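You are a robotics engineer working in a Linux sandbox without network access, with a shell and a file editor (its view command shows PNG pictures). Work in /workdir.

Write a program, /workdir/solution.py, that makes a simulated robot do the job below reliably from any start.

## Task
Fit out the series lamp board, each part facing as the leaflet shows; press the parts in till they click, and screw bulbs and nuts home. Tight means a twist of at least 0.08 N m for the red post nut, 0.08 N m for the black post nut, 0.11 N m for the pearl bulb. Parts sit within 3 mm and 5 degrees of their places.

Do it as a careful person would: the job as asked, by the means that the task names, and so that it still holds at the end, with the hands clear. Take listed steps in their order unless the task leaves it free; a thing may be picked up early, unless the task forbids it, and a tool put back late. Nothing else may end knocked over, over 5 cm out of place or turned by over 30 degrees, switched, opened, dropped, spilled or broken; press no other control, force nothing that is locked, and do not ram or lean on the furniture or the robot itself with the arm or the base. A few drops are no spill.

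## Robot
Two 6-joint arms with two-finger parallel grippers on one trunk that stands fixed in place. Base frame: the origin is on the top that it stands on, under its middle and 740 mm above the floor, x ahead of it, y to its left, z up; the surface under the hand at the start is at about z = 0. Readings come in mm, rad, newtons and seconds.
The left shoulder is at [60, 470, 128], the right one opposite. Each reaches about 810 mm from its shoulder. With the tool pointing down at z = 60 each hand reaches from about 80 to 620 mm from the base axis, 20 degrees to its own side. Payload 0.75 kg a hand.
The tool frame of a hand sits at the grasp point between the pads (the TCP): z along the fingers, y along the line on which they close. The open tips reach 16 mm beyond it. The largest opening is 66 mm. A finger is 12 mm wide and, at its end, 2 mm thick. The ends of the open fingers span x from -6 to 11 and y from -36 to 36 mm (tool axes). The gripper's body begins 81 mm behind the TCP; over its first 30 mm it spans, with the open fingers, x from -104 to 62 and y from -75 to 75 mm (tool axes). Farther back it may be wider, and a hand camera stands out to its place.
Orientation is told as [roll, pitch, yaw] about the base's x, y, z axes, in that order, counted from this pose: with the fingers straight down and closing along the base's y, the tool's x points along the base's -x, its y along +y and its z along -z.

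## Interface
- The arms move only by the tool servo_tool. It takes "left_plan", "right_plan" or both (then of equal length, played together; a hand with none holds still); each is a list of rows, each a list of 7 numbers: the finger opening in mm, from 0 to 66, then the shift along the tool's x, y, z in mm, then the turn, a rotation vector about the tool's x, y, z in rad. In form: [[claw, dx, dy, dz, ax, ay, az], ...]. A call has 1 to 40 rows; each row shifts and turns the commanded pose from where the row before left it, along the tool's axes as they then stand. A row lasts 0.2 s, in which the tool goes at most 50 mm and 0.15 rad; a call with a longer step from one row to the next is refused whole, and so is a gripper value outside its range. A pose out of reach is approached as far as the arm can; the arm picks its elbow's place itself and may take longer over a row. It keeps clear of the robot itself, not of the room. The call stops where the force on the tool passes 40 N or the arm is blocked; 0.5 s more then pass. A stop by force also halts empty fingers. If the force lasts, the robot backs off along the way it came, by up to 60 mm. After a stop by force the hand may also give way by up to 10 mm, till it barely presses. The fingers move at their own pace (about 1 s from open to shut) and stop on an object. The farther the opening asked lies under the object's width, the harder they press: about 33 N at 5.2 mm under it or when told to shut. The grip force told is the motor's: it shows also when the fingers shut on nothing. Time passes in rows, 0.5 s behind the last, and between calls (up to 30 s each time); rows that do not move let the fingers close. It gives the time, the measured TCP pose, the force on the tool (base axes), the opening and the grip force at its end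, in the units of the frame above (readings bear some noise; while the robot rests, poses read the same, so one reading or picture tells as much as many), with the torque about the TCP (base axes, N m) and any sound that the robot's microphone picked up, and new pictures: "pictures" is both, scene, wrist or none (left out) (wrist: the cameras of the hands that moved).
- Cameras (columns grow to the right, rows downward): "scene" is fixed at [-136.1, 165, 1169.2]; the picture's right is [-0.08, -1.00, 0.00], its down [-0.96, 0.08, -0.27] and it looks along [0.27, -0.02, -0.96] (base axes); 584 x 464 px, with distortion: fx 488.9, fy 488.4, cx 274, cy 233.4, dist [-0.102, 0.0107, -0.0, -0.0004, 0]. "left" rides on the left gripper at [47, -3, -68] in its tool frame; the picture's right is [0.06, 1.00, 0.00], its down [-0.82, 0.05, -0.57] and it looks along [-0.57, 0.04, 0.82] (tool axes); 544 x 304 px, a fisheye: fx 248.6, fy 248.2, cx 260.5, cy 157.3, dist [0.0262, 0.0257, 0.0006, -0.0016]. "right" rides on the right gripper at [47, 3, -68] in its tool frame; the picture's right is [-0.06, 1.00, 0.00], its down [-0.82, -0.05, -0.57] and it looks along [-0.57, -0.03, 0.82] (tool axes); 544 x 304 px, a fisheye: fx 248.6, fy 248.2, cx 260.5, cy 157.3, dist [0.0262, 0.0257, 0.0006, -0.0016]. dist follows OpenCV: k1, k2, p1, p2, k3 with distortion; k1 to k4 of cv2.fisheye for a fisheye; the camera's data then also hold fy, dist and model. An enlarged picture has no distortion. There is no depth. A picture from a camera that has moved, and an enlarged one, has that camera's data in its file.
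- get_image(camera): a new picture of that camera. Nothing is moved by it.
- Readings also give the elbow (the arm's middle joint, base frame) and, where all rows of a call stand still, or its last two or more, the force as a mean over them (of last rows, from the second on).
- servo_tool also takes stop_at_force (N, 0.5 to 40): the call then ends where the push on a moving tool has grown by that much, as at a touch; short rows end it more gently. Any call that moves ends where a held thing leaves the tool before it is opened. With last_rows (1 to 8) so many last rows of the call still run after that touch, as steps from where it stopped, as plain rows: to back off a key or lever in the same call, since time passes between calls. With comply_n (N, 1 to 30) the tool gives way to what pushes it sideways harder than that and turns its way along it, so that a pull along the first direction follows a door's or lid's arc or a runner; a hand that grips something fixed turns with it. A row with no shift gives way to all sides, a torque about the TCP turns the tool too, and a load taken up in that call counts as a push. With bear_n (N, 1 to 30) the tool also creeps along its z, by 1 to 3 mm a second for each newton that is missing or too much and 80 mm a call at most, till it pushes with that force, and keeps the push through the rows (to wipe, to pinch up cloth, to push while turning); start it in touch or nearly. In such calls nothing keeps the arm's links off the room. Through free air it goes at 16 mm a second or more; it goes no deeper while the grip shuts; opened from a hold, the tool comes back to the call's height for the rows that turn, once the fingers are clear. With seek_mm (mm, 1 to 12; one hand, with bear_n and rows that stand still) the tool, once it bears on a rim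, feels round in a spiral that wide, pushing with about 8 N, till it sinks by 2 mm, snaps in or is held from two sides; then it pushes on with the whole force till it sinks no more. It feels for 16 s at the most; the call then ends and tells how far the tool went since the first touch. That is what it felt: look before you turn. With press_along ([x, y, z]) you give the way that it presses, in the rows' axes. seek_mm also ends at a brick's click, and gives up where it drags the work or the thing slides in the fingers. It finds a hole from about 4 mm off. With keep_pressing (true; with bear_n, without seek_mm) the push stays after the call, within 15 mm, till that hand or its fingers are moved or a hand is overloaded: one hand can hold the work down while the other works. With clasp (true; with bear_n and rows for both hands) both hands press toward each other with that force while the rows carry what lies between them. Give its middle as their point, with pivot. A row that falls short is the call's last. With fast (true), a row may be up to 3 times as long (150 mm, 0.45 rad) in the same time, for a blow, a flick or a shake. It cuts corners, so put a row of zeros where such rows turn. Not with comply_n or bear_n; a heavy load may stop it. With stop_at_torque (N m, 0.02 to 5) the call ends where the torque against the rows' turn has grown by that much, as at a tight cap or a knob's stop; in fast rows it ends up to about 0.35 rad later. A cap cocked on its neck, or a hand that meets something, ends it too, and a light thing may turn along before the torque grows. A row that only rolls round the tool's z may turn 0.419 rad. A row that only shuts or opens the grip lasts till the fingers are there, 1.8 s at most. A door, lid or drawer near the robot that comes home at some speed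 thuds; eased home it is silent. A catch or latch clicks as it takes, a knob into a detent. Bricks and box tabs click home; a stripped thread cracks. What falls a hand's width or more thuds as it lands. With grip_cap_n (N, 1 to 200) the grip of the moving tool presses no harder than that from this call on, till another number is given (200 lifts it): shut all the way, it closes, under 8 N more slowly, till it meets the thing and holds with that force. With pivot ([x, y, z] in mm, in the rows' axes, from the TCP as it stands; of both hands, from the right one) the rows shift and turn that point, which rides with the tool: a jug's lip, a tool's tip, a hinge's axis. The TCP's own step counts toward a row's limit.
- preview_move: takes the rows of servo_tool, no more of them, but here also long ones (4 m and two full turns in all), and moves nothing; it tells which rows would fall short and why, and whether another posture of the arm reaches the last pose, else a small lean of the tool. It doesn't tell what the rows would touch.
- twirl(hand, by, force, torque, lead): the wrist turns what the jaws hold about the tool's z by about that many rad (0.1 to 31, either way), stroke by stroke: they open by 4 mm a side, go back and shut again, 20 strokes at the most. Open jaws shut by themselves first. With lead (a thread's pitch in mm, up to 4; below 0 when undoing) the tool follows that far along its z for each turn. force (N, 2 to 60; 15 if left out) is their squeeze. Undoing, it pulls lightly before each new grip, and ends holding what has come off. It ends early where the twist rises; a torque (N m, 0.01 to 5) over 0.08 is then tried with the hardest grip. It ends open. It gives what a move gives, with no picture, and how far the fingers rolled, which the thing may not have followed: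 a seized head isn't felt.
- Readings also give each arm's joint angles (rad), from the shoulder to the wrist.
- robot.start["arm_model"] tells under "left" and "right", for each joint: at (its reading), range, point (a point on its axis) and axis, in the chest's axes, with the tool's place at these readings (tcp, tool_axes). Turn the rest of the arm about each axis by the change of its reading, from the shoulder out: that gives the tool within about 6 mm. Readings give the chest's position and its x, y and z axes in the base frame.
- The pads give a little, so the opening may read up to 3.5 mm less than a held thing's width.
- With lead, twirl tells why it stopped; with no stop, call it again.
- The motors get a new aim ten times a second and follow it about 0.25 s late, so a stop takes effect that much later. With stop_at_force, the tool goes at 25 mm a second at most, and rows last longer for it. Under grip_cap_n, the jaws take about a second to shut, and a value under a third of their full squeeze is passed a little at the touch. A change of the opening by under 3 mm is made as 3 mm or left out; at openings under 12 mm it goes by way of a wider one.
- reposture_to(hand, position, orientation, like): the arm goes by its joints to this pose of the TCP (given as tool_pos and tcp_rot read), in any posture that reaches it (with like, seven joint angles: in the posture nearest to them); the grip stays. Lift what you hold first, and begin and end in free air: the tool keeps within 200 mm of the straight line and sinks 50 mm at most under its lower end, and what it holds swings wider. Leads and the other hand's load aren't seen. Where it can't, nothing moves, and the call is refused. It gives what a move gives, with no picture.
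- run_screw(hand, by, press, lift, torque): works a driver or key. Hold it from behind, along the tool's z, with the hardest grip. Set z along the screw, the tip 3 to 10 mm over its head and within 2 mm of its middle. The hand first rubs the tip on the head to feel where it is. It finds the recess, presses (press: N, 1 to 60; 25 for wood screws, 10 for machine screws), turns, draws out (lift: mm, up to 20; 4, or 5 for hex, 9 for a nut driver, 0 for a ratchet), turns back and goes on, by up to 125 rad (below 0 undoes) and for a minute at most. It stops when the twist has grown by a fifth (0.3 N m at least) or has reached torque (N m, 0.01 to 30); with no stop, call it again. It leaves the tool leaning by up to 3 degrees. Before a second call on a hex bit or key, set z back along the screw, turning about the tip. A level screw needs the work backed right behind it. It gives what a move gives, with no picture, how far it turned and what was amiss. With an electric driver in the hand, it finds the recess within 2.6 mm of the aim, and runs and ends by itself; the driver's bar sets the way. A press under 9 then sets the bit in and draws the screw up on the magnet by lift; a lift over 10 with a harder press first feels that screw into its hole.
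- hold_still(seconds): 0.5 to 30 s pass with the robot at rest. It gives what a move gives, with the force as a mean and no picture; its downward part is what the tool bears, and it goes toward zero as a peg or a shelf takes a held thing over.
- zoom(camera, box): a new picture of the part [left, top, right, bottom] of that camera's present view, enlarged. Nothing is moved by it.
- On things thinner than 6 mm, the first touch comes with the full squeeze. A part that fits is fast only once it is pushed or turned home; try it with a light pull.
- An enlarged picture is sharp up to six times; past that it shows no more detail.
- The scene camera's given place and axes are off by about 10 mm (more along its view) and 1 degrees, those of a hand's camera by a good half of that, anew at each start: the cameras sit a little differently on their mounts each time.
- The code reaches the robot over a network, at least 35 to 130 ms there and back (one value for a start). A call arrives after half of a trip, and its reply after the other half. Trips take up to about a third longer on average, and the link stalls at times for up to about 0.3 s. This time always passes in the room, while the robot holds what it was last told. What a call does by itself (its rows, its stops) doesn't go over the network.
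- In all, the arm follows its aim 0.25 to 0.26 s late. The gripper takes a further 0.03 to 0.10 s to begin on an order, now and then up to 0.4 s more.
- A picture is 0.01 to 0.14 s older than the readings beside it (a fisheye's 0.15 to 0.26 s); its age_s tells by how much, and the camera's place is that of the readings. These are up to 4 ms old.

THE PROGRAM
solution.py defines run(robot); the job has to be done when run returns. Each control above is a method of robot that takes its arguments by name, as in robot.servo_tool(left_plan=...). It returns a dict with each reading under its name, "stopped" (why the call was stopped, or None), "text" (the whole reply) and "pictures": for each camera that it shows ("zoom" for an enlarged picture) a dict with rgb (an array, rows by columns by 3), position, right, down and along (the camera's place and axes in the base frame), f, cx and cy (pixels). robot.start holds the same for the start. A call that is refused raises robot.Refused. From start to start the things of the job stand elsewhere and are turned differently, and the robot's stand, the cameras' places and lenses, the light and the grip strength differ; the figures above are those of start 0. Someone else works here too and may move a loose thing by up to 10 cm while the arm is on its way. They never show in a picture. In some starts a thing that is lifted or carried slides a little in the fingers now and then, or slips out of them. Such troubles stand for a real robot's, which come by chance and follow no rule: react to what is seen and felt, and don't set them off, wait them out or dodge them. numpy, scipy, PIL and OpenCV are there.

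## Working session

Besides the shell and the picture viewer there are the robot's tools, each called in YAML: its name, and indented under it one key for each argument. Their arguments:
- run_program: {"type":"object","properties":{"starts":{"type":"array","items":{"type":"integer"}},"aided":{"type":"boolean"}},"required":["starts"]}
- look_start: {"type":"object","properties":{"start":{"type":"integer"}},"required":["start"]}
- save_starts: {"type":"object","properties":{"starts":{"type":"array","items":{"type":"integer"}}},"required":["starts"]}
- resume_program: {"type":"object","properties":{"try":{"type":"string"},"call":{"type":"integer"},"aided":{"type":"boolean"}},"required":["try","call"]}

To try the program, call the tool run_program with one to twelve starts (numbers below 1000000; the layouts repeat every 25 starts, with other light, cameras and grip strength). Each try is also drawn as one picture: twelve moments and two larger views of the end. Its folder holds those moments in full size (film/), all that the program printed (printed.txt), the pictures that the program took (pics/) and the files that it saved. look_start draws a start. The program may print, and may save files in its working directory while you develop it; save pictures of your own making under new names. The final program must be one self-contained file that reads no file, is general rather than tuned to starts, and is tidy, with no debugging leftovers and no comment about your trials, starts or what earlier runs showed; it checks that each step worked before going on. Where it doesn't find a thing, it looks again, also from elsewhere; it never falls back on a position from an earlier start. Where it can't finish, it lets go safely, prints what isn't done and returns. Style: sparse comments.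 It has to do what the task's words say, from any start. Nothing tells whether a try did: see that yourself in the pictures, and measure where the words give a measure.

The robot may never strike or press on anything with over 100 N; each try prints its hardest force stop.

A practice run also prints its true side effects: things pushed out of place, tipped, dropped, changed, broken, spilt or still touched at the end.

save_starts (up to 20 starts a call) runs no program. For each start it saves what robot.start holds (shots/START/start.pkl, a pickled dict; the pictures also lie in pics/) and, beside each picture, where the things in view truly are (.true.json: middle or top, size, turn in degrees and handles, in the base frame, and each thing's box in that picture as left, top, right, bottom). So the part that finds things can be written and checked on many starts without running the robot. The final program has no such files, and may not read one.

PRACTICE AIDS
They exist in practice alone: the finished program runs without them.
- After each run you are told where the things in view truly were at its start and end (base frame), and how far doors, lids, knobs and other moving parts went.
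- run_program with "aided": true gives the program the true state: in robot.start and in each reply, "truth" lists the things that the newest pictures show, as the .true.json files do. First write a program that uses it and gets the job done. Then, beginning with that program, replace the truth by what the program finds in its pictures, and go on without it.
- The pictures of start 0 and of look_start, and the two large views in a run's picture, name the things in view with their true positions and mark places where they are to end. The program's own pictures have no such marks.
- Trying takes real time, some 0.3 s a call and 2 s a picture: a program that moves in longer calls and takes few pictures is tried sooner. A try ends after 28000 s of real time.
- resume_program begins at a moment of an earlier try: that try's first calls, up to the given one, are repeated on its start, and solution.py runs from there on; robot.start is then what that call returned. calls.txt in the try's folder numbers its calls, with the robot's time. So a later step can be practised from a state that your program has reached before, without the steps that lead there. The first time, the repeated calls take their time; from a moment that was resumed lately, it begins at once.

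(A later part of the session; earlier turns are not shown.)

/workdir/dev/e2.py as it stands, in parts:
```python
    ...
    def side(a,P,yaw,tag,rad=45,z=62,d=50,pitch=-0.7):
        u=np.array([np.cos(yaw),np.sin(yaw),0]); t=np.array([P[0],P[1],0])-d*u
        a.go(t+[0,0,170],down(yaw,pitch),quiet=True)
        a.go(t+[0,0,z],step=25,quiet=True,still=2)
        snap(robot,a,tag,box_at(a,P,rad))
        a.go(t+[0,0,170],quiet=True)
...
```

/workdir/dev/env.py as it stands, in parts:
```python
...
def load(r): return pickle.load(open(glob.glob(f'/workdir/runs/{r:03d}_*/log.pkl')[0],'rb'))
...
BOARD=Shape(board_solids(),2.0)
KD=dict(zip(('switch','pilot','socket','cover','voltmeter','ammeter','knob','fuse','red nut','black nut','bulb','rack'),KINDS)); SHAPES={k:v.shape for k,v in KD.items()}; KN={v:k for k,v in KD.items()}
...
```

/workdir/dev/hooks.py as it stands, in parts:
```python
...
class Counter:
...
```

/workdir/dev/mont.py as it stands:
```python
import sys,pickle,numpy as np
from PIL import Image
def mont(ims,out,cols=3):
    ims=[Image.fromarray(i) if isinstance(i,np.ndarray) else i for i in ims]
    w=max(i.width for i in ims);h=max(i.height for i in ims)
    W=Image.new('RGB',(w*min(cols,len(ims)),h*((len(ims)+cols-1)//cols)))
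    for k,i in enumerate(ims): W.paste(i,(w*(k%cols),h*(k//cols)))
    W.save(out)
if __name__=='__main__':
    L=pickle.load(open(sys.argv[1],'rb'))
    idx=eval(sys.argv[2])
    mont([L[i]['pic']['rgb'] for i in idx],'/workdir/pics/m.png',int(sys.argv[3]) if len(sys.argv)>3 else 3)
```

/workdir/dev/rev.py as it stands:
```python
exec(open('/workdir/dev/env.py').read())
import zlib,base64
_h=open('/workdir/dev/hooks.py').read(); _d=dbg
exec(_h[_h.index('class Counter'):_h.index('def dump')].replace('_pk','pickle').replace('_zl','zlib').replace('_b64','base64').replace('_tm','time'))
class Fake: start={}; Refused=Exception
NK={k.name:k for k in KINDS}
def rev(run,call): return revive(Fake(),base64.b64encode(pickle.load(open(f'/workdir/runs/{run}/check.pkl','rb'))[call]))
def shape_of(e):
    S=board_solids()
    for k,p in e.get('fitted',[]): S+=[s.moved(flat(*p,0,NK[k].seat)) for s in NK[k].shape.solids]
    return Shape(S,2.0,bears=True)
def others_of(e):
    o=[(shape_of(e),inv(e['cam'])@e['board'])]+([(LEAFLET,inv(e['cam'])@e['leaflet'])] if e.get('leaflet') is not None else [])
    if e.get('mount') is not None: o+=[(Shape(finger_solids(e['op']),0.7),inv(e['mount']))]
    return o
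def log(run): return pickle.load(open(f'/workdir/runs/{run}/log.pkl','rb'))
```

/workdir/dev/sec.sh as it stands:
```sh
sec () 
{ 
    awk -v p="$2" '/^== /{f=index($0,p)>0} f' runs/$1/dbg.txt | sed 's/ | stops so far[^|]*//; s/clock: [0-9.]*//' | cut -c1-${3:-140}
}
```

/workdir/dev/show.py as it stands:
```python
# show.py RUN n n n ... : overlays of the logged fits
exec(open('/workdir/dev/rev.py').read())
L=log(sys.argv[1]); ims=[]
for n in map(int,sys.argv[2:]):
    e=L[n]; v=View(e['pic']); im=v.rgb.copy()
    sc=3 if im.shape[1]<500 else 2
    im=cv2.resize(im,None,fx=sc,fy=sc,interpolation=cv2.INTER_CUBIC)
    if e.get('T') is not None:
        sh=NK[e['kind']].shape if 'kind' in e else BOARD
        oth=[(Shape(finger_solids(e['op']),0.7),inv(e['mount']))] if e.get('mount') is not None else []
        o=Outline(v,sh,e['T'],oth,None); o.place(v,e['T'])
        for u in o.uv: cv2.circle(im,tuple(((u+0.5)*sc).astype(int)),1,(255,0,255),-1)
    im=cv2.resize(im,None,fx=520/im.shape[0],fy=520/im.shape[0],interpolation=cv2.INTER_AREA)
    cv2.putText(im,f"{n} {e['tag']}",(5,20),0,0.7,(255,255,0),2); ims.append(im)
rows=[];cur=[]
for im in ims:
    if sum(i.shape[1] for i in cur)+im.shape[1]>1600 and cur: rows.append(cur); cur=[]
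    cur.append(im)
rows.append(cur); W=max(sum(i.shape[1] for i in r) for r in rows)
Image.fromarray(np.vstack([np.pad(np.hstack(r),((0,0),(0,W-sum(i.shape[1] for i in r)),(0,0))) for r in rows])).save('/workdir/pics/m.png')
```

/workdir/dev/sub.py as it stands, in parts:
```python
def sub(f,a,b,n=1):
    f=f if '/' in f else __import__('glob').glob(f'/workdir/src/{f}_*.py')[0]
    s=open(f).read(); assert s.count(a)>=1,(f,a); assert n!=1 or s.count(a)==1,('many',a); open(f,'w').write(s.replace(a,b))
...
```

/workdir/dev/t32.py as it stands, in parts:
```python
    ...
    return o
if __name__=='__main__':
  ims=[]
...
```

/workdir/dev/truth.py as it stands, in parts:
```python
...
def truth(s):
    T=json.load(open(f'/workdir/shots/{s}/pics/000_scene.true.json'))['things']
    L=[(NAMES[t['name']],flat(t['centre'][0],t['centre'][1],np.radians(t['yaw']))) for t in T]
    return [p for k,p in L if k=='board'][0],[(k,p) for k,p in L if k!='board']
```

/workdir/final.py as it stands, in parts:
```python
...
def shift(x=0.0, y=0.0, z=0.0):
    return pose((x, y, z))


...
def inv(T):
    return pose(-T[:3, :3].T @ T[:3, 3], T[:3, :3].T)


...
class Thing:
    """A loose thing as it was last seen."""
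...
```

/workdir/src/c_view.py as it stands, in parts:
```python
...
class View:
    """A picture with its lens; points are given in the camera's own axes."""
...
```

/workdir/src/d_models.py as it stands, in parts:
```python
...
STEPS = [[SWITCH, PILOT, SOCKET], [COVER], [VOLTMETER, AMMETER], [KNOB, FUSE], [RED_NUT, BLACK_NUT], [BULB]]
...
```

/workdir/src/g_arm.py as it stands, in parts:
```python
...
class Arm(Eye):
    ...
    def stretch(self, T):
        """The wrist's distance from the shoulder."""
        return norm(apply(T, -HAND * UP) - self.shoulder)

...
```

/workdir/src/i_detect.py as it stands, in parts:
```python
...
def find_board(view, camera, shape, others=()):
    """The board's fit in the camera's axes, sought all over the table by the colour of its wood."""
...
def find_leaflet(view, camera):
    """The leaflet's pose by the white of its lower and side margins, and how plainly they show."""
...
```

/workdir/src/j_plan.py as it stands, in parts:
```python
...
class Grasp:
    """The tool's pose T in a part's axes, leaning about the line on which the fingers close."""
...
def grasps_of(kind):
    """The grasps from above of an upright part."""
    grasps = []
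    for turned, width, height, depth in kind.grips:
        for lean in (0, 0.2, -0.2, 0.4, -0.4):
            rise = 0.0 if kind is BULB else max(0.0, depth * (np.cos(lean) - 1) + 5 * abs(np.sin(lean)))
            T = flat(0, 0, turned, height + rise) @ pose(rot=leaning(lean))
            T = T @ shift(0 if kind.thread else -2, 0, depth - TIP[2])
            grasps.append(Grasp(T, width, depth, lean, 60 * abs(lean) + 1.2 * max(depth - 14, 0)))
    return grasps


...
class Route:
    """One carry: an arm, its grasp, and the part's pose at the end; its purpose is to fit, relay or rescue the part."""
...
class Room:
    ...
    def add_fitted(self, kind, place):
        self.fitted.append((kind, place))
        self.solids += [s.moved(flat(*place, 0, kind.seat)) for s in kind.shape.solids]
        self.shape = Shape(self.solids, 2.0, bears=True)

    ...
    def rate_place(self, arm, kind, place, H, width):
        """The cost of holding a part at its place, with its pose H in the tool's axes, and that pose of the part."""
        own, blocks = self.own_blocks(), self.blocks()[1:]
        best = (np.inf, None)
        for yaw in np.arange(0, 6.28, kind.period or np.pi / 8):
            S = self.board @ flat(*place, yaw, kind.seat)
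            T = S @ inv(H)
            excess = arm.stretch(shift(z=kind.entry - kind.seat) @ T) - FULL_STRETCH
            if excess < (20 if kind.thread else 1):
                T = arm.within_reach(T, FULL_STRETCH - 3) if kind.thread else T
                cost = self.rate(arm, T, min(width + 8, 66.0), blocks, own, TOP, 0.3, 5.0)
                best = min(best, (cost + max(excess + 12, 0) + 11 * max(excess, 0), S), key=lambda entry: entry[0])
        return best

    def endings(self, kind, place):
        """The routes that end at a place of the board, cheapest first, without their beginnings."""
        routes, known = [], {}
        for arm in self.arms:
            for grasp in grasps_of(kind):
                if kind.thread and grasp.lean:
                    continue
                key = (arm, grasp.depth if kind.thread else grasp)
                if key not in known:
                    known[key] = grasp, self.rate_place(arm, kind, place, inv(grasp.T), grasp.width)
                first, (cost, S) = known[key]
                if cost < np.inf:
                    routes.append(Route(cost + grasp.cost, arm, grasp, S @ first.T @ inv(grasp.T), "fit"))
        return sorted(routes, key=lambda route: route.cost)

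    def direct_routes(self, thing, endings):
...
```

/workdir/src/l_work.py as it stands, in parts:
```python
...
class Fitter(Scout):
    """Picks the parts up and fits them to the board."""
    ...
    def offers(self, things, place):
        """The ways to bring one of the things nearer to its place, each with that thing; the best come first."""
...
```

```bash
cd /workdir && cat dev/t20.py; echo ------; cat dev/env.py; echo ------; cat dev/hooks.py | head -80; echo -----; cat dev/e11.py; cat dev/sum.sh; cat dev/sub.py
```

```text
exec(open('/workdir/dev/env.py').read())
class Fake:
    Refused=Exception
    def __init__(s,d): s.start=d
    def reposture_to(s,**k): raise Exception()
ORDER=[k for st in STEPS for k in st]
for s in map(int,sys.argv[1:]):
    d=pickle.load(open(f'shots/{s}/start.pkl','rb')); B,L=truth(s); v=View(d['pictures']['scene'])
    j=Scout(Fake(d)); R=j.room; R.board=B; R.leaflet=find_leaflet(v,B@inv(find_board(v,v.told,BOARD).T))[1]; R.things=[Thing(KD[k],P) for k,P in L]
    o=[]; t0=time.time()
    for kind in ORDER:
        for place in kind.places:
            c=[t for t in R.things if t.kind is kind]
            ends=R.endings(kind,place)
            if not ends: o.append(f'NOEND {KN[kind]}')
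            elif c:
                t=c[0]; r=R.direct_routes(t,ends); txt=''
                if not r or r[0].cost>ends[0].cost+110:
                    r2=R.relay_routes(t,ends)
                    if r2 and (not r or r2[0].cost+60<r[0].cost): r=r2
                if not r: o.append(f'NOROUTE {KN[kind]} {t.T[:2,3]}')
                elif not r[0].final or r[0].cost>70: o.append(f"{KN[kind]}{'' if r[0].final else '>'}{r[0].cost:.0f}")
                R.things.remove(t)
            R.add_fitted(kind,place)
    print(s,round(time.time()-t0),' '.join(o))
------
import glob,pickle,sys,json,time
from scipy.optimize import least_squares
for f in sorted(glob.glob('/workdir/src/[a-y]_*.py')): exec(compile(open(f).read(),f,'exec'))
exec(open('/workdir/dev/dims.py').read()); exec(open('/workdir/dev/mont.py').read().split("if __name__")[0])
np.set_printoptions(suppress=True,linewidth=160,precision=2)
def load(r): return pickle.load(open(glob.glob(f'/workdir/runs/{r:03d}_*/log.pkl')[0],'rb'))
def dbg(*a): pass
def keep(*a,**k): return 0
def deg(v): return np.asarray(v)*[1,1,1,57.3,57.3,57.3]
exec(open('/workdir/dev/truth.py').read())
BOARD=Shape(board_solids(),2.0)
KD=dict(zip(('switch','pilot','socket','cover','voltmeter','ammeter','knob','fuse','red nut','black nut','bulb','rack'),KINDS)); SHAPES={k:v.shape for k,v in KD.items()}; KN={v:k for k,v in KD.items()}
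def runs(r,s=None): return sorted(glob.glob(f'/workdir/runs/{r:03d}_start*'))
def loadpic(f):
    d=json.load(open(f[:-4]+'.json')); d['rgb']=np.array(Image.open(f).convert('RGB')); return d
def dbg_heard(r): pass
------

import pickle as _pk, time as _tm, io as _io, base64 as _b64, zlib as _zl
LOG=[]; _OUT=[]; TRACK=[]; _T0=_tm.time(); CHECK={}
def dbg(*a):
    if isinstance(a[0],str) and a[0].strip()=='crossing' and a[3]>=20: return
    with np.printoptions(suppress=True,precision=2,linewidth=200): _OUT.append(' '.join(f'{v:.2f}' if isinstance(v,float) else str(v) for v in a))
def dbg_heard(r):
    if r.get('heard'): dbg('      HEARD',r['heard'],r['clock'])
def deg(v): return np.asarray(v)*[1,1,1,57.3,57.3,57.3]
def said(r): return ' | '.join(l for l in r['text'].split('\n') if not l.startswith(('left_','right_','chest','truth')) and 'joints allow' not in l)[:220]
def track(a,start,way,heading,rest,n):
    TRACK.append(dict(side=a.name,start=start,prev=way[-2] if len(way)>1 else start,goal=way[-1],aim=a.chain.inverse(a.aim),q=a.q,heading=heading,rest=rest,n=n,miss=(a.tool-a.calibration.tool(way[-1]))[:3,3],claw=a.claw))
_vi=View.__init__
def _vi2(self,pic): _vi(self,pic); self.pic=pic
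View.__init__=_vi2
def keep(tag,view,**kw): LOG.append(dict(tag=tag,pic=view.pic,**kw)); return len(LOG)-1
class Counter:
    def __init__(s,r,n=0): s._r=r; s.n=n; s.start=r.start; s.Refused=r.Refused; s.clock=0; s.wait=0
    def __getattr__(s,k):
        f=getattr(s._r,k)
        def g(**kw):
            s.n+=1; t=_tm.time()
            try: r=f(**kw)
            finally: s.wait+=_tm.time()-t
            s.clock=r.get('clock',s.clock); return r
        return g
def state_of(j):
    def lens(v): return {k:(np.zeros(x.shape,np.uint8) if k=='rgb' else x) for k,x in v.pic.items()}
    arms=[dict(side=a.name,lens=lens(a.lens),x=a.calibration.x,mount=a.calibration.told_mount,reply={k:v for k,v in a.reply.items() if k not in('pictures','truth')},
        **{k:getattr(a,k) for k in ('claw','aim','heading','bias','moved','q','read','opening')}) for a in j.arms]
    r=j.room
    return dict(arms=arms,scene=lens(j.scene.lens),camera=j.scene.camera,board=r.board,leaflet=r.leaflet,things=[(t.kind.name,t.T,t.quality) for t in r.things],
        fitted=[(k.name,p) for k,p in r.fitted],working=j.working and j.working.name,n=j.robot.n)
def checkpoint(j,tag):
    if j.load is None: CHECK[j.robot.n]=_zl.compress(_pk.dumps(state_of(j)))
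    dbg('==',tag,'call',j.robot.n,'clock',j.robot.clock)
def revive(robot,blob):
    d=_pk.loads(_zl.decompress(_b64.b64decode(blob))); NK={k.name:k for k in KINDS}; robot=Counter(robot,d['n'])
    j=Fitter.__new__(Fitter); j.robot=robot; j.load=j.sought=None; j.mistaken=[]; j.hints=[]; j.undone={}; j.has_bearings=True; j.arms=[]
    j.scene=Eye.__new__(Eye); j.scene.robot,j.scene.name,j.scene.lens,j.scene.camera=robot,'scene',View(d['scene']),d['camera']
    for e in d['arms']:
        a=Arm.__new__(Arm); a.robot,a.name,a.lens=robot,e['side'],View(e['lens']); a.chain=Chain(a.name); a.calibration=Calibration(a.chain,e['mount']); a.calibration.x=e['x']
        a.knows_fingers,a.clicked=True,False
        for k in ('claw','aim','heading','bias','moved','q','read','opening','reply'): setattr(a,k,e[k])
        j.arms.append(a)
    r=j.room=Room(j.arms); r.board,r.leaflet=d['board'],d['leaflet']; r.things=[Thing(NK[k],T,q) for k,T,q in d['things']]
    for k,p in d['fitted']: r.add_fitted(NK[k],p)
    j.working=next((a for a in j.arms if a.name==d['working']),None)
    return j
def dump(robot=None):
    _pk.dump(LOG,open('log.pkl','wb')); _pk.dump(TRACK,open('track.pkl','wb')); _pk.dump(CHECK,open('check.pkl','wb')); open('dbg.txt','w').write('\n'.join(_OUT)+'\n')
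    print('real',round(_tm.time()-_T0),'in calls',robot and round(robot.wait))
def dbg_peek(j,arm,site):
    if 'truth' not in j.robot.start: return
    r=j.robot.get_image(camera=arm.name); tr=r.get('truth'); tr=tr['things'] if isinstance(tr,dict) else tr
    n=keep('peek',View(r['pictures'][arm.name]),cam=arm.camera,site=site,op=arm.opening,mount=arm.calibration.mount(),board=j.room.board)
    dbg('        peek',n,'tq',arm.reply[arm.name+'_ft_torque'],'F',arm.reply[arm.name+'_force'],[(x['name'][:6],x['centre'],x['yaw'],x.get('tilt')) for x in tr if 'board' in x['name'] or 'bulb' in x['name'] and x['centre'][2]>50])
def dbg_look(eye):
    dbg('        look',keep('look',View(eye.robot.get_image(camera=eye.name)['pictures'][eye.name]),cam=eye.camera))

def dbg_trace(e):
    import traceback
    return '' if isinstance(e,Setback) else 'ERROR '+traceback.format_exc()[-900:]
def dbg_checkpoint(j,tag): checkpoint(j,tag)
def dbg_wanted(j,kind,place):
    if ONLY and kind not in ONLY: return False
    checkpoint(j,f'{kind.name} {place}'); return True
-----
ONLY=None
LIMIT=12
BLOBS=[]
class Abort(BaseException): pass
_dbg=dbg; _n=[0]
def dbg(*a):
    _dbg(*a)
    if a[0]=='  SETBACK':
        _n[0]+=1
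        if _n[0]>=LIMIT: raise Abort()
    if a[0]=='  DEFEAT': print('defeat',a[1]); raise Abort()
    if a[0]=='==': _n[1:]=[len(LOG)]
    if len(_n)>1 and len(LOG)>_n[1]+110: _n[1:]=[]; raise Abort()
def run(robot):
    global ONLY
    j=None
    try:
        if BLOBS:
            _,blob,ONLY=min(BLOBS,key=lambda b:norm(np.array(b[0])-np.r_[robot.start['left_tool_pos'],robot.start['right_tool_pos']]))
            j=revive(robot,blob); ONLY=ONLY and eval(ONLY)
        else: j=Fitter(Counter(robot))
        j.work(); checkpoint(j,'end')
    except Abort: print('aborted')
    finally: print('setbacks',_n[0]); dump(j and j.robot)
#!/bin/bash
# dev/sum.sh RUNNO : one-screen digest of each try
for d in /workdir/runs/$1_start*; do echo "## $(basename $d) $(tail -1 $d/dbg.txt | cut -c1-50)"
awk '/^==/{p=$0; sub(/clock.*/,"",p); y=""} /^  route/{if(y==""){for(i=1;i<=NF;i++) if($i=="end") y=$(i-1)}} /ENGAGED/{if(p~/nut/) g=g sprintf(" %.0f",($2-y+720)%360)} /SETBACK|POPPED|DEFEAT|HALT|REGRIP|LOST|anew|crossing|refused|thud|crack/{print substr(p,4) ":" substr($0,1,110)} /snug/{s=s " " $2} /^==/{if(s!="")t=t " |" s; s=""} END{gsub(/0\./,".",t); print "snug" t; print "nut turn" g}' $d/dbg.txt | tr -s ' ' | uniq -c | cut -c6-; done
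def sub(f,a,b,n=1):
    f=f if '/' in f else __import__('glob').glob(f'/workdir/src/{f}_*.py')[0]
    s=open(f).read(); assert s.count(a)>=1,(f,a); assert n!=1 or s.count(a)==1,('many',a); open(f,'w').write(s.replace(a,b))
def between_(f,a,b,new):
    "replace from the start of a up to (not including) b"
    f=f if '/' in f else __import__('glob').glob(f'/workdir/src/{f}_*.py')[0]
    s=open(f).read(); i=s.index(a); k=s.index(b,i+1) if b else len(s); open(f,'w').write(s[:i]+new+s[k:])
```

```bash
cd /workdir && ls -t dev/t*.py | head -8; for f in $(ls -t dev/t*.py | head -4); do echo "#### $f"; cat $f | head -50; done
```

```text
dev/t52.py
dev/t51.py
dev/t50.py
dev/t49.py
dev/t48.py
dev/t47.py
dev/t46.py
dev/t45.py
#### dev/t52.py
import re,glob,sys,numpy as np,collections
np.set_printoptions(suppress=True,precision=1,linewidth=200)
S=collections.defaultdict(list); R=collections.Counter()
for r in sorted(glob.glob('runs/0[23][0-9]_*')):
    if int(r[5:8])<26: continue
    try: t=open(r+'/dbg.txt').read()
    except: continue
    for sec in re.split(r'^== ',t,flags=re.M)[1:]:
        head=sec.split('\n')[0]; k=head.split(' (')[0]
        parts=re.split(r'(?=  route )',sec)
        for i,p in enumerate(parts):
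            m=re.match(r'  route (\w+) relay[^\n]*lean ([-\d.]+)',p)
            if m and 'down' in p:
                nxt=parts[i+1] if i+1<len(parts) else ''
                R[abs(float(m[2])),'bad' if ('rescue' in nxt.split('\n')[0] or "isn't where" in nxt or 'LOST' in p) else 'ok']+=1
            m=re.match(r'  route (\w+) fit[^\n]*lean ([-\d.]+)',p)
            if m and 'offered' in p and 'nut' not in k and 'bulb' not in k:
                S[float(m[2])].append(('first touch' in p,"doesn't go in" in p,"doesn't click" in p,'REGRIP' in p,'passed its limit' in p,'LOST' in p))
for k,v in sorted(S.items()): print(k,len(v),'seek,noin,noclick,regrip,forcestop,lost',np.array(v).sum(0))
print(sorted(R.items()))
#### dev/t51.py
import re,glob,sys,numpy as np,collections
np.set_printoptions(suppress=True,precision=1,linewidth=200)
S=collections.defaultdict(list)
for r in sorted(glob.glob('runs/0[23][0-9]_*')):
    if int(r[5:8])<26: continue
    try: t=open(r+'/dbg.txt').read()
    except: continue
    for sec in re.split(r'^== ',t,flags=re.M)[1:]:
        head=sec.split('\n')[0]; k=head.split(' (')[0]
        if k!=sys.argv[1]: continue
        m=re.search(r'route (\w+) fit[^\n]*lean ([-\d.]+) w ([\d.]+)(?:(?!route).)*?held (\d+) ([\d.]+) ([\d.]+) \[([^\]]*)\]\n\s+board',sec,flags=re.S)
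        if not m: continue
        rest=sec[m.end():]
        S[float(m[3]),abs(float(m[2]))>0].append(('first touch' in rest,rest.count("doesn't go in")+rest.count("doesn't click")>0,'REGRIP' in rest,float(m[6]),*np.array(m[7].split(),float)))
for k,v in sorted(S.items()):
    v=np.array(v,float); print(k,len(v),'seek,setback,regrip',v[:,:3].sum(0),'score %.2f'%v[:,3].mean(),'corr mean',v[:,4:].mean(0),'sd',v[:,4:].std(0))
#### dev/t50.py
import re,glob,sys,numpy as np,collections
S=collections.defaultdict(list)
for r in sorted(glob.glob('runs/03[2-9]_*')):
    try: t=open(r+'/dbg.txt').read()
    except: continue
    for sec in re.split(r'^== ',t,flags=re.M)[1:]:
        head=sec.split('\n')[0]; k=head.split(' (')[0]
        m=re.search(r'route \w+ fit[^\n]*lean ([-\d.]+) w ([\d.]+)(?:(?!route).)*?held (\d+) ([\d.]+) ([\d.]+) \[([^\]]*)\]\n\s+board',sec,flags=re.S)
        if not m: continue
        rest=sec[m.end():]
        S[k].append((float(m[5]),float(m[4]),np.array(m[6].split(),float),'first touch' in rest,rest.count("doesn't go in")+rest.count("doesn't click"),r[5:],int(m[3]),float(m[1]),float(m[2])))
for k,v in S.items():
    a=np.array([x[0] for x in v]); print(k,len(v),'score 5/25/50',np.percentile(a,[5,25,50]).round(2),'seek',sum(x[3] for x in v),'setb',sum(x[4]>0 for x in v))
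np.set_printoptions(suppress=True,precision=1)
for x in S[sys.argv[1]]:
    if x[3] or x[4] or x[0]<0.55: print(x)
#### dev/t49.py
import pickle,numpy as np,sys,glob
np.set_printoptions(suppress=True,precision=2,linewidth=200)
R=[]
for f in glob.glob('runs/%s_*/track.pkl'%sys.argv[1]):
    for t in pickle.load(open(f,'rb')):
        if t['n']<=3:
            q=t['goal']; w=np.array([60+300*np.sin(q[2]),300+300*np.cos(q[2])]); R.append((np.linalg.norm(w),*t['miss'],q[2]))
R=np.array(R)
for a,b in zip([0,400,500,540,560,570,580,590,596],[400,500,540,560,570,580,590,596,610]):
    s=R[(R[:,0]>=a)&(R[:,0]<b)]
    if len(s): print(a,b,len(s),'elbow %.2f'%s[:,4].mean(),'xy med/90',np.percentile(np.hypot(s[:,1],s[:,2]),[50,90]),'z low(neg) 10/50/90',np.percentile(s[:,3],[3,10,50,90]))
```

```bash
cd /workdir && python3 dev/t52.py; python3 dev/t51.py "fuse carrier"; python3 dev/t50.py voltmeter | head -14; cp -r src src_bak10
cat > dev/t53.py <<'E'
exec(open('/workdir/dev/env.py').read())
import collections
class Fake:
    Refused=Exception
    def __init__(s,d): s.start=d
    def reposture_to(s,**k): raise Exception()
ORDER=[k for st in STEPS for k in st]
def one(s):
    d=pickle.load(open(f'shots/{s}/start.pkl','rb')); B,L=truth(s); v=View(d['pictures']['scene'])
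    j=Fitter(Fake(d)); R=j.room; R.board=B; R.leaflet=find_leaflet(v,B@inv(find_board(v,v.told,BOARD).T))[1]; R.things=[Thing(KD[k],P) for k,P in L]
    o=[]
    for kind in ORDER:
        for place in kind.places:
            c=[t for t in R.things if t.kind is kind]
            if c and not kind.thread:
                n=0
                while True:
                    t,r=next(j.offers(c,place),(None,None))
                    if r is None or n>2: o.append((KN[kind],'NONE',0,0,0,n)); break
                    if r.purpose=='fit':
                        T=r.goal@r.grasp.T
                        o.append((KN[kind],r.grasp.lean,r.grasp.width,round(r.arm.stretch(shift(z=kind.entry-kind.seat)@T)),round(r.cost),n)); R.things.remove(t); break
                    t.T=r.goal; n+=1
            elif c: R.things.remove(c[0])
            R.add_fitted(kind,place)
    return o
if __name__=='__main__':
    from multiprocessing import Pool
    with Pool(4) as p: res=p.map(one,range(20))
    for s,o in enumerate(res): print(s,'relays',sum(x[5] for x in o),' '.join(f'{x[0]}:{x[1]}/w{x[2]:.0f}/{x[3]}' for x in o if x[1] or x[3]>592 or x[2]==14))
    print(collections.Counter(x[1] for o in res for x in o),'relays',sum(x[5] for o in res for x in o),'w14',sum(x[2]==14 for o in res for x in o),'>592',sum(x[3]>592 for o in res for x in o))
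E
nproc; time python3 dev/t53.py
```

```text
-0.4 23 seek,noin,noclick,regrip,forcestop,lost [8 1 0 4 0 0]
-0.2 50 seek,noin,noclick,regrip,forcestop,lost [18  3  0  8  5  0]
0.0 388 seek,noin,noclick,regrip,forcestop,lost [64  8  1 17  3  0]
0.2 23 seek,noin,noclick,regrip,forcestop,lost [6 1 0 5 0 0]
0.4 20 seek,noin,noclick,regrip,forcestop,lost [11  1  3  6  3  0]
[((0.0, 'ok'), 101), ((0.2, 'ok'), 18), ((0.4, 'ok'), 21)]
(14.0, False) 41 seek,setback,regrip [14.  3.  4.] score 0.65 corr mean [-0.3  0.3 -0.3  0.1  0.1 -0.1] sd [0.7 0.2 1.  0.6 0.2 0.3]
(14.0, True) 10 seek,setback,regrip [8. 4. 3.] score 0.63 corr mean [ 0.2  0.2 -0.3  0.4  0.4 -0.1] sd [0.9 0.1 0.7 0.9 0.9 0.4]
(36.0, False) 23 seek,setback,regrip [7. 0. 0.] score 0.72 corr mean [-0.4  0.4  0.3  0.2  1.2  0. ] sd [0.7 0.2 0.7 0.5 1.  0.3]
(36.0, True) 16 seek,setback,regrip [8. 1. 0.] score 0.72 corr mean [-0.5  0.6  0.1  0.2  0.4  0. ] sd [0.8 0.8 1.1 0.7 0.3 0.4]
switch module 108 score 5/25/50 [0.56 0.61 0.65] seek 9 setb 1
pilot lamp module 36 score 5/25/50 [0.48 0.56 0.59] seek 2 setb 2
three-pin module 35 score 5/25/50 [0.61 0.66 0.69] seek 6 setb 1
cover plate 35 score 5/25/50 [0.5  0.52 0.54] seek 2 setb 0
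voltmeter 34 score 5/25/50 [0.72 0.77 0.79] seek 11 setb 2
ammeter 34 score 5/25/50 [0.72 0.73 0.77] seek 12 setb 2
knob 34 score 5/25/50 [0.71 0.75 0.78] seek 13 setb 1
fuse carrier 68 score 5/25/50 [0.53 0.63 0.68] seek 32 setb 8
red nut 34 score 5/25/50 [0.41 0.44 0.46] seek 6 setb 0
black nut 34 score 5/25/50 [0.68 0.7  0.72] seek 3 setb 0
bulb 102 score 5/25/50 [0.56 0.61 0.63] seek 4 setb 0
(0.72, 0.72, array([-0.3,  0. ,  0.9, -0.1, -0.2,  5.9]), True, 0, '032_start15', 51, 0.0, 50.4)
(0.82, 0.82, array([-0.6,  0.4, -1.5, -0.1,  0. , -0. ]), True, 0, '032_start26', 57, 0.0, 50.4)
(0.74, 0.74, array([ 1.6,  0.4, -0.7, -0.1, -0. ,  0.1]), True, 1, '032_start42', 57, -0.4, 50.4)
2
0 relays 3 voltmeter:-0.4/w50/588 ammeter:-0.2/w48/504 knob:-0.2/w26/553 fuse:0.2/w36/491
1 relays 1 pilot:0.4/w40/522 cover:-0.2/w58/407 fuse:0/w14/486
2 relays 1 knob:0.4/w26/584 fuse:0/w14/412 fuse:0/w14/473
3 relays 0 fuse:0/w14/380 fuse:0.2/w14/468
4 relays 0 fuse:0/w14/507 fuse:0/w14/568
5 relays 0 pilot:0.4/w40/454 fuse:0/w14/502
6 relays 5 switch:-0.4/w22/590 ammeter:-0.2/w48/587 fuse:-0.2/w36/573 fuse:-0.2/w36/558
7 relays 0 switch:0.2/w40/564 socket:-0.2/w40/549 fuse:0/w14/511 fuse:-0.2/w14/537
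8 relays 1 voltmeter:-0.2/w50/561 ammeter:0.4/w48/523 knob:-0.2/w26/511 fuse:0/w14/360
9 relays 1 socket:-0.4/w40/493 fuse:0/w14/495
10 relays 0 switch:0.4/w40/590 switch:-0.4/w40/573 pilot:-0.2/w40/585 socket:-0.2/w40/557 cover:0.4/w58/562 voltmeter:-0.4/w50/582 ammeter:-0.2/w48/376 knob:-0.4/w26/562 fuse:-0.4/w36/472 fuse:-0.2/w14/556
11 relays 0 ammeter:0.2/w48/487 fuse:0/w14/434 fuse:0/w14/488
12 relays 1 
13 relays 0 fuse:0/w14/507
14 relays 0 pilot:-0.2/w40/444 knob:0.2/w26/585 fuse:0/w14/456
15 relays 0 socket:0.2/w40/547 fuse:0/w14/513 fuse:-0.2/w36/557
16 relays 6 switch:0.2/w40/509 ammeter:-0.2/w48/562 fuse:0/w14/474
17 relays 2 switch:0.2/w40/356 voltmeter:-0.4/w50/568 ammeter:-0.2/w48/570 knob:-0.4/w26/581 fuse:0.4/w14/512
18 relays 0 
19 relays 2 switch:-0.4/w40/444 socket:-0.2/w40/540 fuse:0/w14/507 fuse:-0.2/w14/533
Counter({0: 175, -0.2: 20, -0.4: 10, 0.2: 8, 0.4: 7}) relays 23 w14 22 >592 0
real	1m10.616s
user	2m14.620s
sys	0m2.589s
```

```bash
cd /workdir && python3 - <<'E'
exec(open('dev/sub.py').read())
sub('j','''    """The grasps from above of an upright part."""
    grasps = []
''','''    """The grasps from above of an upright part; it rocks least when held square and across its long side."""
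    grasps, widest = [], max(width for _, width, _, _ in kind.grips)
''')
sub('j','''            grasps.append(Grasp(T, width, depth, lean, 60 * abs(lean) + 1.2 * max(depth - 14, 0)))
''','''            cost = 60 * abs(lean) + 1.2 * max(depth - 14, 0) + 1.2 * (widest - width)
            grasps.append(Grasp(T, width, depth, lean, cost))
''')
sub('j','''                if cost < np.inf:
                    routes.append(Route(cost + grasp.cost, arm, grasp, S @ first.T @ inv(grasp.T), "fit"))
''','''                if cost < np.inf:
                    cost += grasp.cost + 600 * grasp.lean ** 2
                    routes.append(Route(cost, arm, grasp, S @ first.T @ inv(grasp.T), "fit"))
''')
E
time python3 dev/t53.py
```

```text
0 relays 4 fuse:0.2/w36/491
1 relays 1 pilot:0.2/w40/490 cover:-0.2/w58/407
2 relays 2 
3 relays 0 fuse:0.2/w14/468
4 relays 0 
5 relays 0 pilot:0.2/w40/565
6 relays 6 ammeter:-0.2/w48/587 fuse:-0.2/w36/573 fuse:-0.2/w36/558
7 relays 0 switch:0.2/w40/564
8 relays 2 knob:-0.2/w26/511
9 relays 2 fuse:0/w14/557
10 relays 3 switch:0.2/w40/602 pilot:-0.2/w40/585 cover:0.2/w58/594 knob:0.2/w26/598 fuse:0/w14/588
11 relays 0 fuse:0/w14/488
12 relays 1 
13 relays 0 
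14 relays 0 
15 relays 0 fuse:-0.2/w36/557
16 relays 6 ammeter:-0.2/w48/562
17 relays 4 switch:0.2/w40/356 fuse:0.2/w14/489
18 relays 0 
19 relays 3 socket:-0.2/w40/540 fuse:-0.2/w14/533
Counter({0: 200, 0.2: 10, -0.2: 10}) relays 34 w14 6 >592 3
real	0m47.342s
user	1m30.030s
sys	0m1.839s
```

```bash
cd /workdir && . dev/sec.sh; grep -n "held" runs/035_start44/dbg.txt | sed -n 1,60p | cut -c1-110; cat dev/held.py | head -40
```

```text
70:    held 58 0.66 0.66 [-0.41  0.21 -0.43  0.16  0.18 -0.42]
96:    held 63 0.62 0.62 [ 1.36  0.36 -0.32 -0.01 -0.08 -0.25]
130:    held 71 0.66 0.66 [ 1.38  0.32  0.74  0.03  0.33 -0.16]
155:    held 74 0.67 0.67 [-0.8   0.34 -1.7  -0.09 -0.39 -0.04]
170:    held 81 0.64 0.64 [ 0.72  0.36 -0.39 -0.28  0.8   0.27]
199:    held 86 0.77 0.77 [ 1.08  0.23  0.16 -0.19  0.67 -0.35]
219:    held 91 0.54 0.54 [-0.4   0.24 -0.13 -0.06 -0.32  0.1 ]
304:    held 134 0.79 0.79 [-0.96  0.31  0.22 -0.12  0.05 -0.22]
319:    held 136 0.72 0.72 [ 0.   -0.04 -0.04  0.12 -0.1   0.06]
330:    held 140 0.73 0.73 [-0.43  0.3  -0.28 -0.29 -0.29  0.02]
353:    held 143 0.86 0.86 [-0.07  0.28 -2.05 -0.7  -0.09  0.98]
368:    held 150 0.75 0.75 [ 1.22  0.47 -0.74 -0.26 -0.16 -0.09]
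383:    held 152 0.73 0.73 [ 0.02 -0.03  0.04 -0.02  0.06 -0.09]
394:    held 156 0.57 0.57 [ 0.13  0.28  0.33 -0.32 -0.04 -0.  ]
407:      bear 8 [4.1, -6.0, 5.8] clock: 1272.4 | the left tool went since the first touch: [2.3, -0.2, -5.0] 
418:    held 161 0.67 0.67 [ 1.15  0.43 -0.06 -0.2   0.32  0.21]
428:      bear 8 [-1.9, -4.8, -2.9] clock: 1332.1 | the right tool went since the first touch: [-0.6, -6.6, -4
432:    held 163 0.40 0.66 [-0.22 -0.08 -1.65 -1.72 -8.26  0.47]
436:    held 164 0.63 0.63 [ 0.03 -0.01 -0.2   0.21 -0.22 -0.14]
448:      bear 8 [2.4, 4.3, 3.4] clock: 1366.6 | the right tool went since the first touch: [-1.3, -6.3, -4.3]
450:    held 166 0.45 0.63 [ -4.1   -0.65   3.28   1.19 -11.51   0.1 ]
454:    held 167 0.48 0.52 [ -2.56  -0.71   5.22  -1.09 -10.76  -0.4 ]
466:    held 169 0.58 0.58 [-0.49  0.82  1.5  -0.48 -0.24  0.76]
472:    held 170 0.33 0.42 [-0.82  0.   -4.69  1.23 -7.8   1.07]
478:    held 171 0.37 0.50 [  2.92  -0.6  -11.64  -0.42  15.86  -0.11]
482:    held 172 0.73 0.73 [-0.13  0.01  0.32 -0.04 -0.21 -0.1 ]
495:    held 178 0.49 0.54 [-0.86 -0.13  7.75 -1.59  2.2  -0.71]
508:    held 180 0.47 0.55 [-5.64 -0.46 -2.31 -1.42 -5.44  0.12]
514:    held 181 0.41 0.55 [  8.09  -1.49   3.34  -1.85 -10.88  -0.58]
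518:    held 182 0.46 0.53 [-4.44  0.9  -5.05 -0.19  0.74 -0.94]
534:    held 184 0.52 0.57 [ 5.04 -0.34  1.4   0.67  1.14  0.94]
540:    held 185 0.44 0.59 [ 3.61  0.88 -2.43 -1.5  -3.8  -0.43]
546:    held 186 0.41 0.51 [  2.87   0.48  -0.13  -1.13 -12.34   0.15]
550:    held 187 0.46 0.50 [ 1.79 -0.7  -2.9  -0.03  0.93 -1.71]
567:    held 189 0.53 0.53 [-0.99 -0.06  0.99 -0.24  0.44 -0.25]
573:    held 190 0.42 0.74 [ 2.69  0.13 -7.65 -2.11  1.31 -0.04]
585:    held 194 0.47 0.47 [ 0.41  0.45 -0.8  -0.12 -1.42 -0.  ]
655:    held 199 0.69 0.69 [ 0.27  0.41 -0.73  0.26 -1.1  -0.  ]
715:    held 204 0.61 0.61 [ 0.17  0.2   1.37  0.29 -0.93  0.  ]
755:    held 209 0.63 0.63 [ 0.99  0.36  0.23 -0.09 -0.88  0.  ]
769:    held 215 0.63 0.63 [-0.7   0.34 -0.7   0.   -0.44  0.  ]
808:    held 220 0.60 0.60 [-0.28  0.44  0.43 -0.21 -1.08  0.  ]
exec(open('/workdir/dev/env.py').read())
NK={k.name:k for k in KINDS}
def setup_held(e):
    v=View(e['pic']); k=NK[e['kind']]; S=board_solids()
    for n,p in e['fitted']: S+=[s.moved(flat(*p,0,NK[n].seat)) for s in NK[n].shape.solids]
    o=[(Shape(S,2.0),inv(e['cam'])@e['board']),(Shape(finger_solids(e['op']),0.7),inv(e['mount']))]
    return v,k,o
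if __name__=='__main__' and len(sys.argv)>2:
    L=load(int(sys.argv[1])); ims=[]
    for i in eval(sys.argv[2]):
        e=L[i]; v,k,o=setup_held(e)
        ims.append(cv2.resize(draw(v,k.shape,e['T'],o,s=1),(500,500)))
    mont(ims,'pics/m.png',4)
```

```bash
cd /workdir && python3 - <<'E'
exec(open('dev/sub.py').read())
sub('j','''                best = min(best, (cost + max(excess + 12, 0) + 11 * max(excess, 0), S), key=lambda entry: entry[0])
''','''                cost += (1 if kind.thread else 8) * max(excess + 12, 0) + 11 * max(excess, 0)
                best = min(best, (cost, S), key=lambda entry: entry[0])
''')
E
time python3 dev/t53.py | sed -n '7p;11p;17,22p'; python3 dev/show.py 035_start44 163 166 167 170 171 172 178 180 181 184 185 190
```

```text
6 relays 6 ammeter:-0.2/w48/587 fuse:-0.2/w36/573 fuse:-0.2/w36/558
10 relays 4 switch:-0.4/w40/573 pilot:-0.2/w40/585 cover:0.2/w58/594 fuse:0/w14/588
16 relays 6 ammeter:-0.2/w48/562
17 relays 4 switch:0.2/w40/356 fuse:0.2/w14/489
18 relays 0 
19 relays 3 socket:-0.2/w40/540 fuse:-0.2/w14/533
Counter({0: 201, -0.2: 10, 0.2: 8, -0.4: 1}) relays 35 w14 6 >592 1
real	0m51.095s
user	1m37.912s
sys	0m1.661s
```

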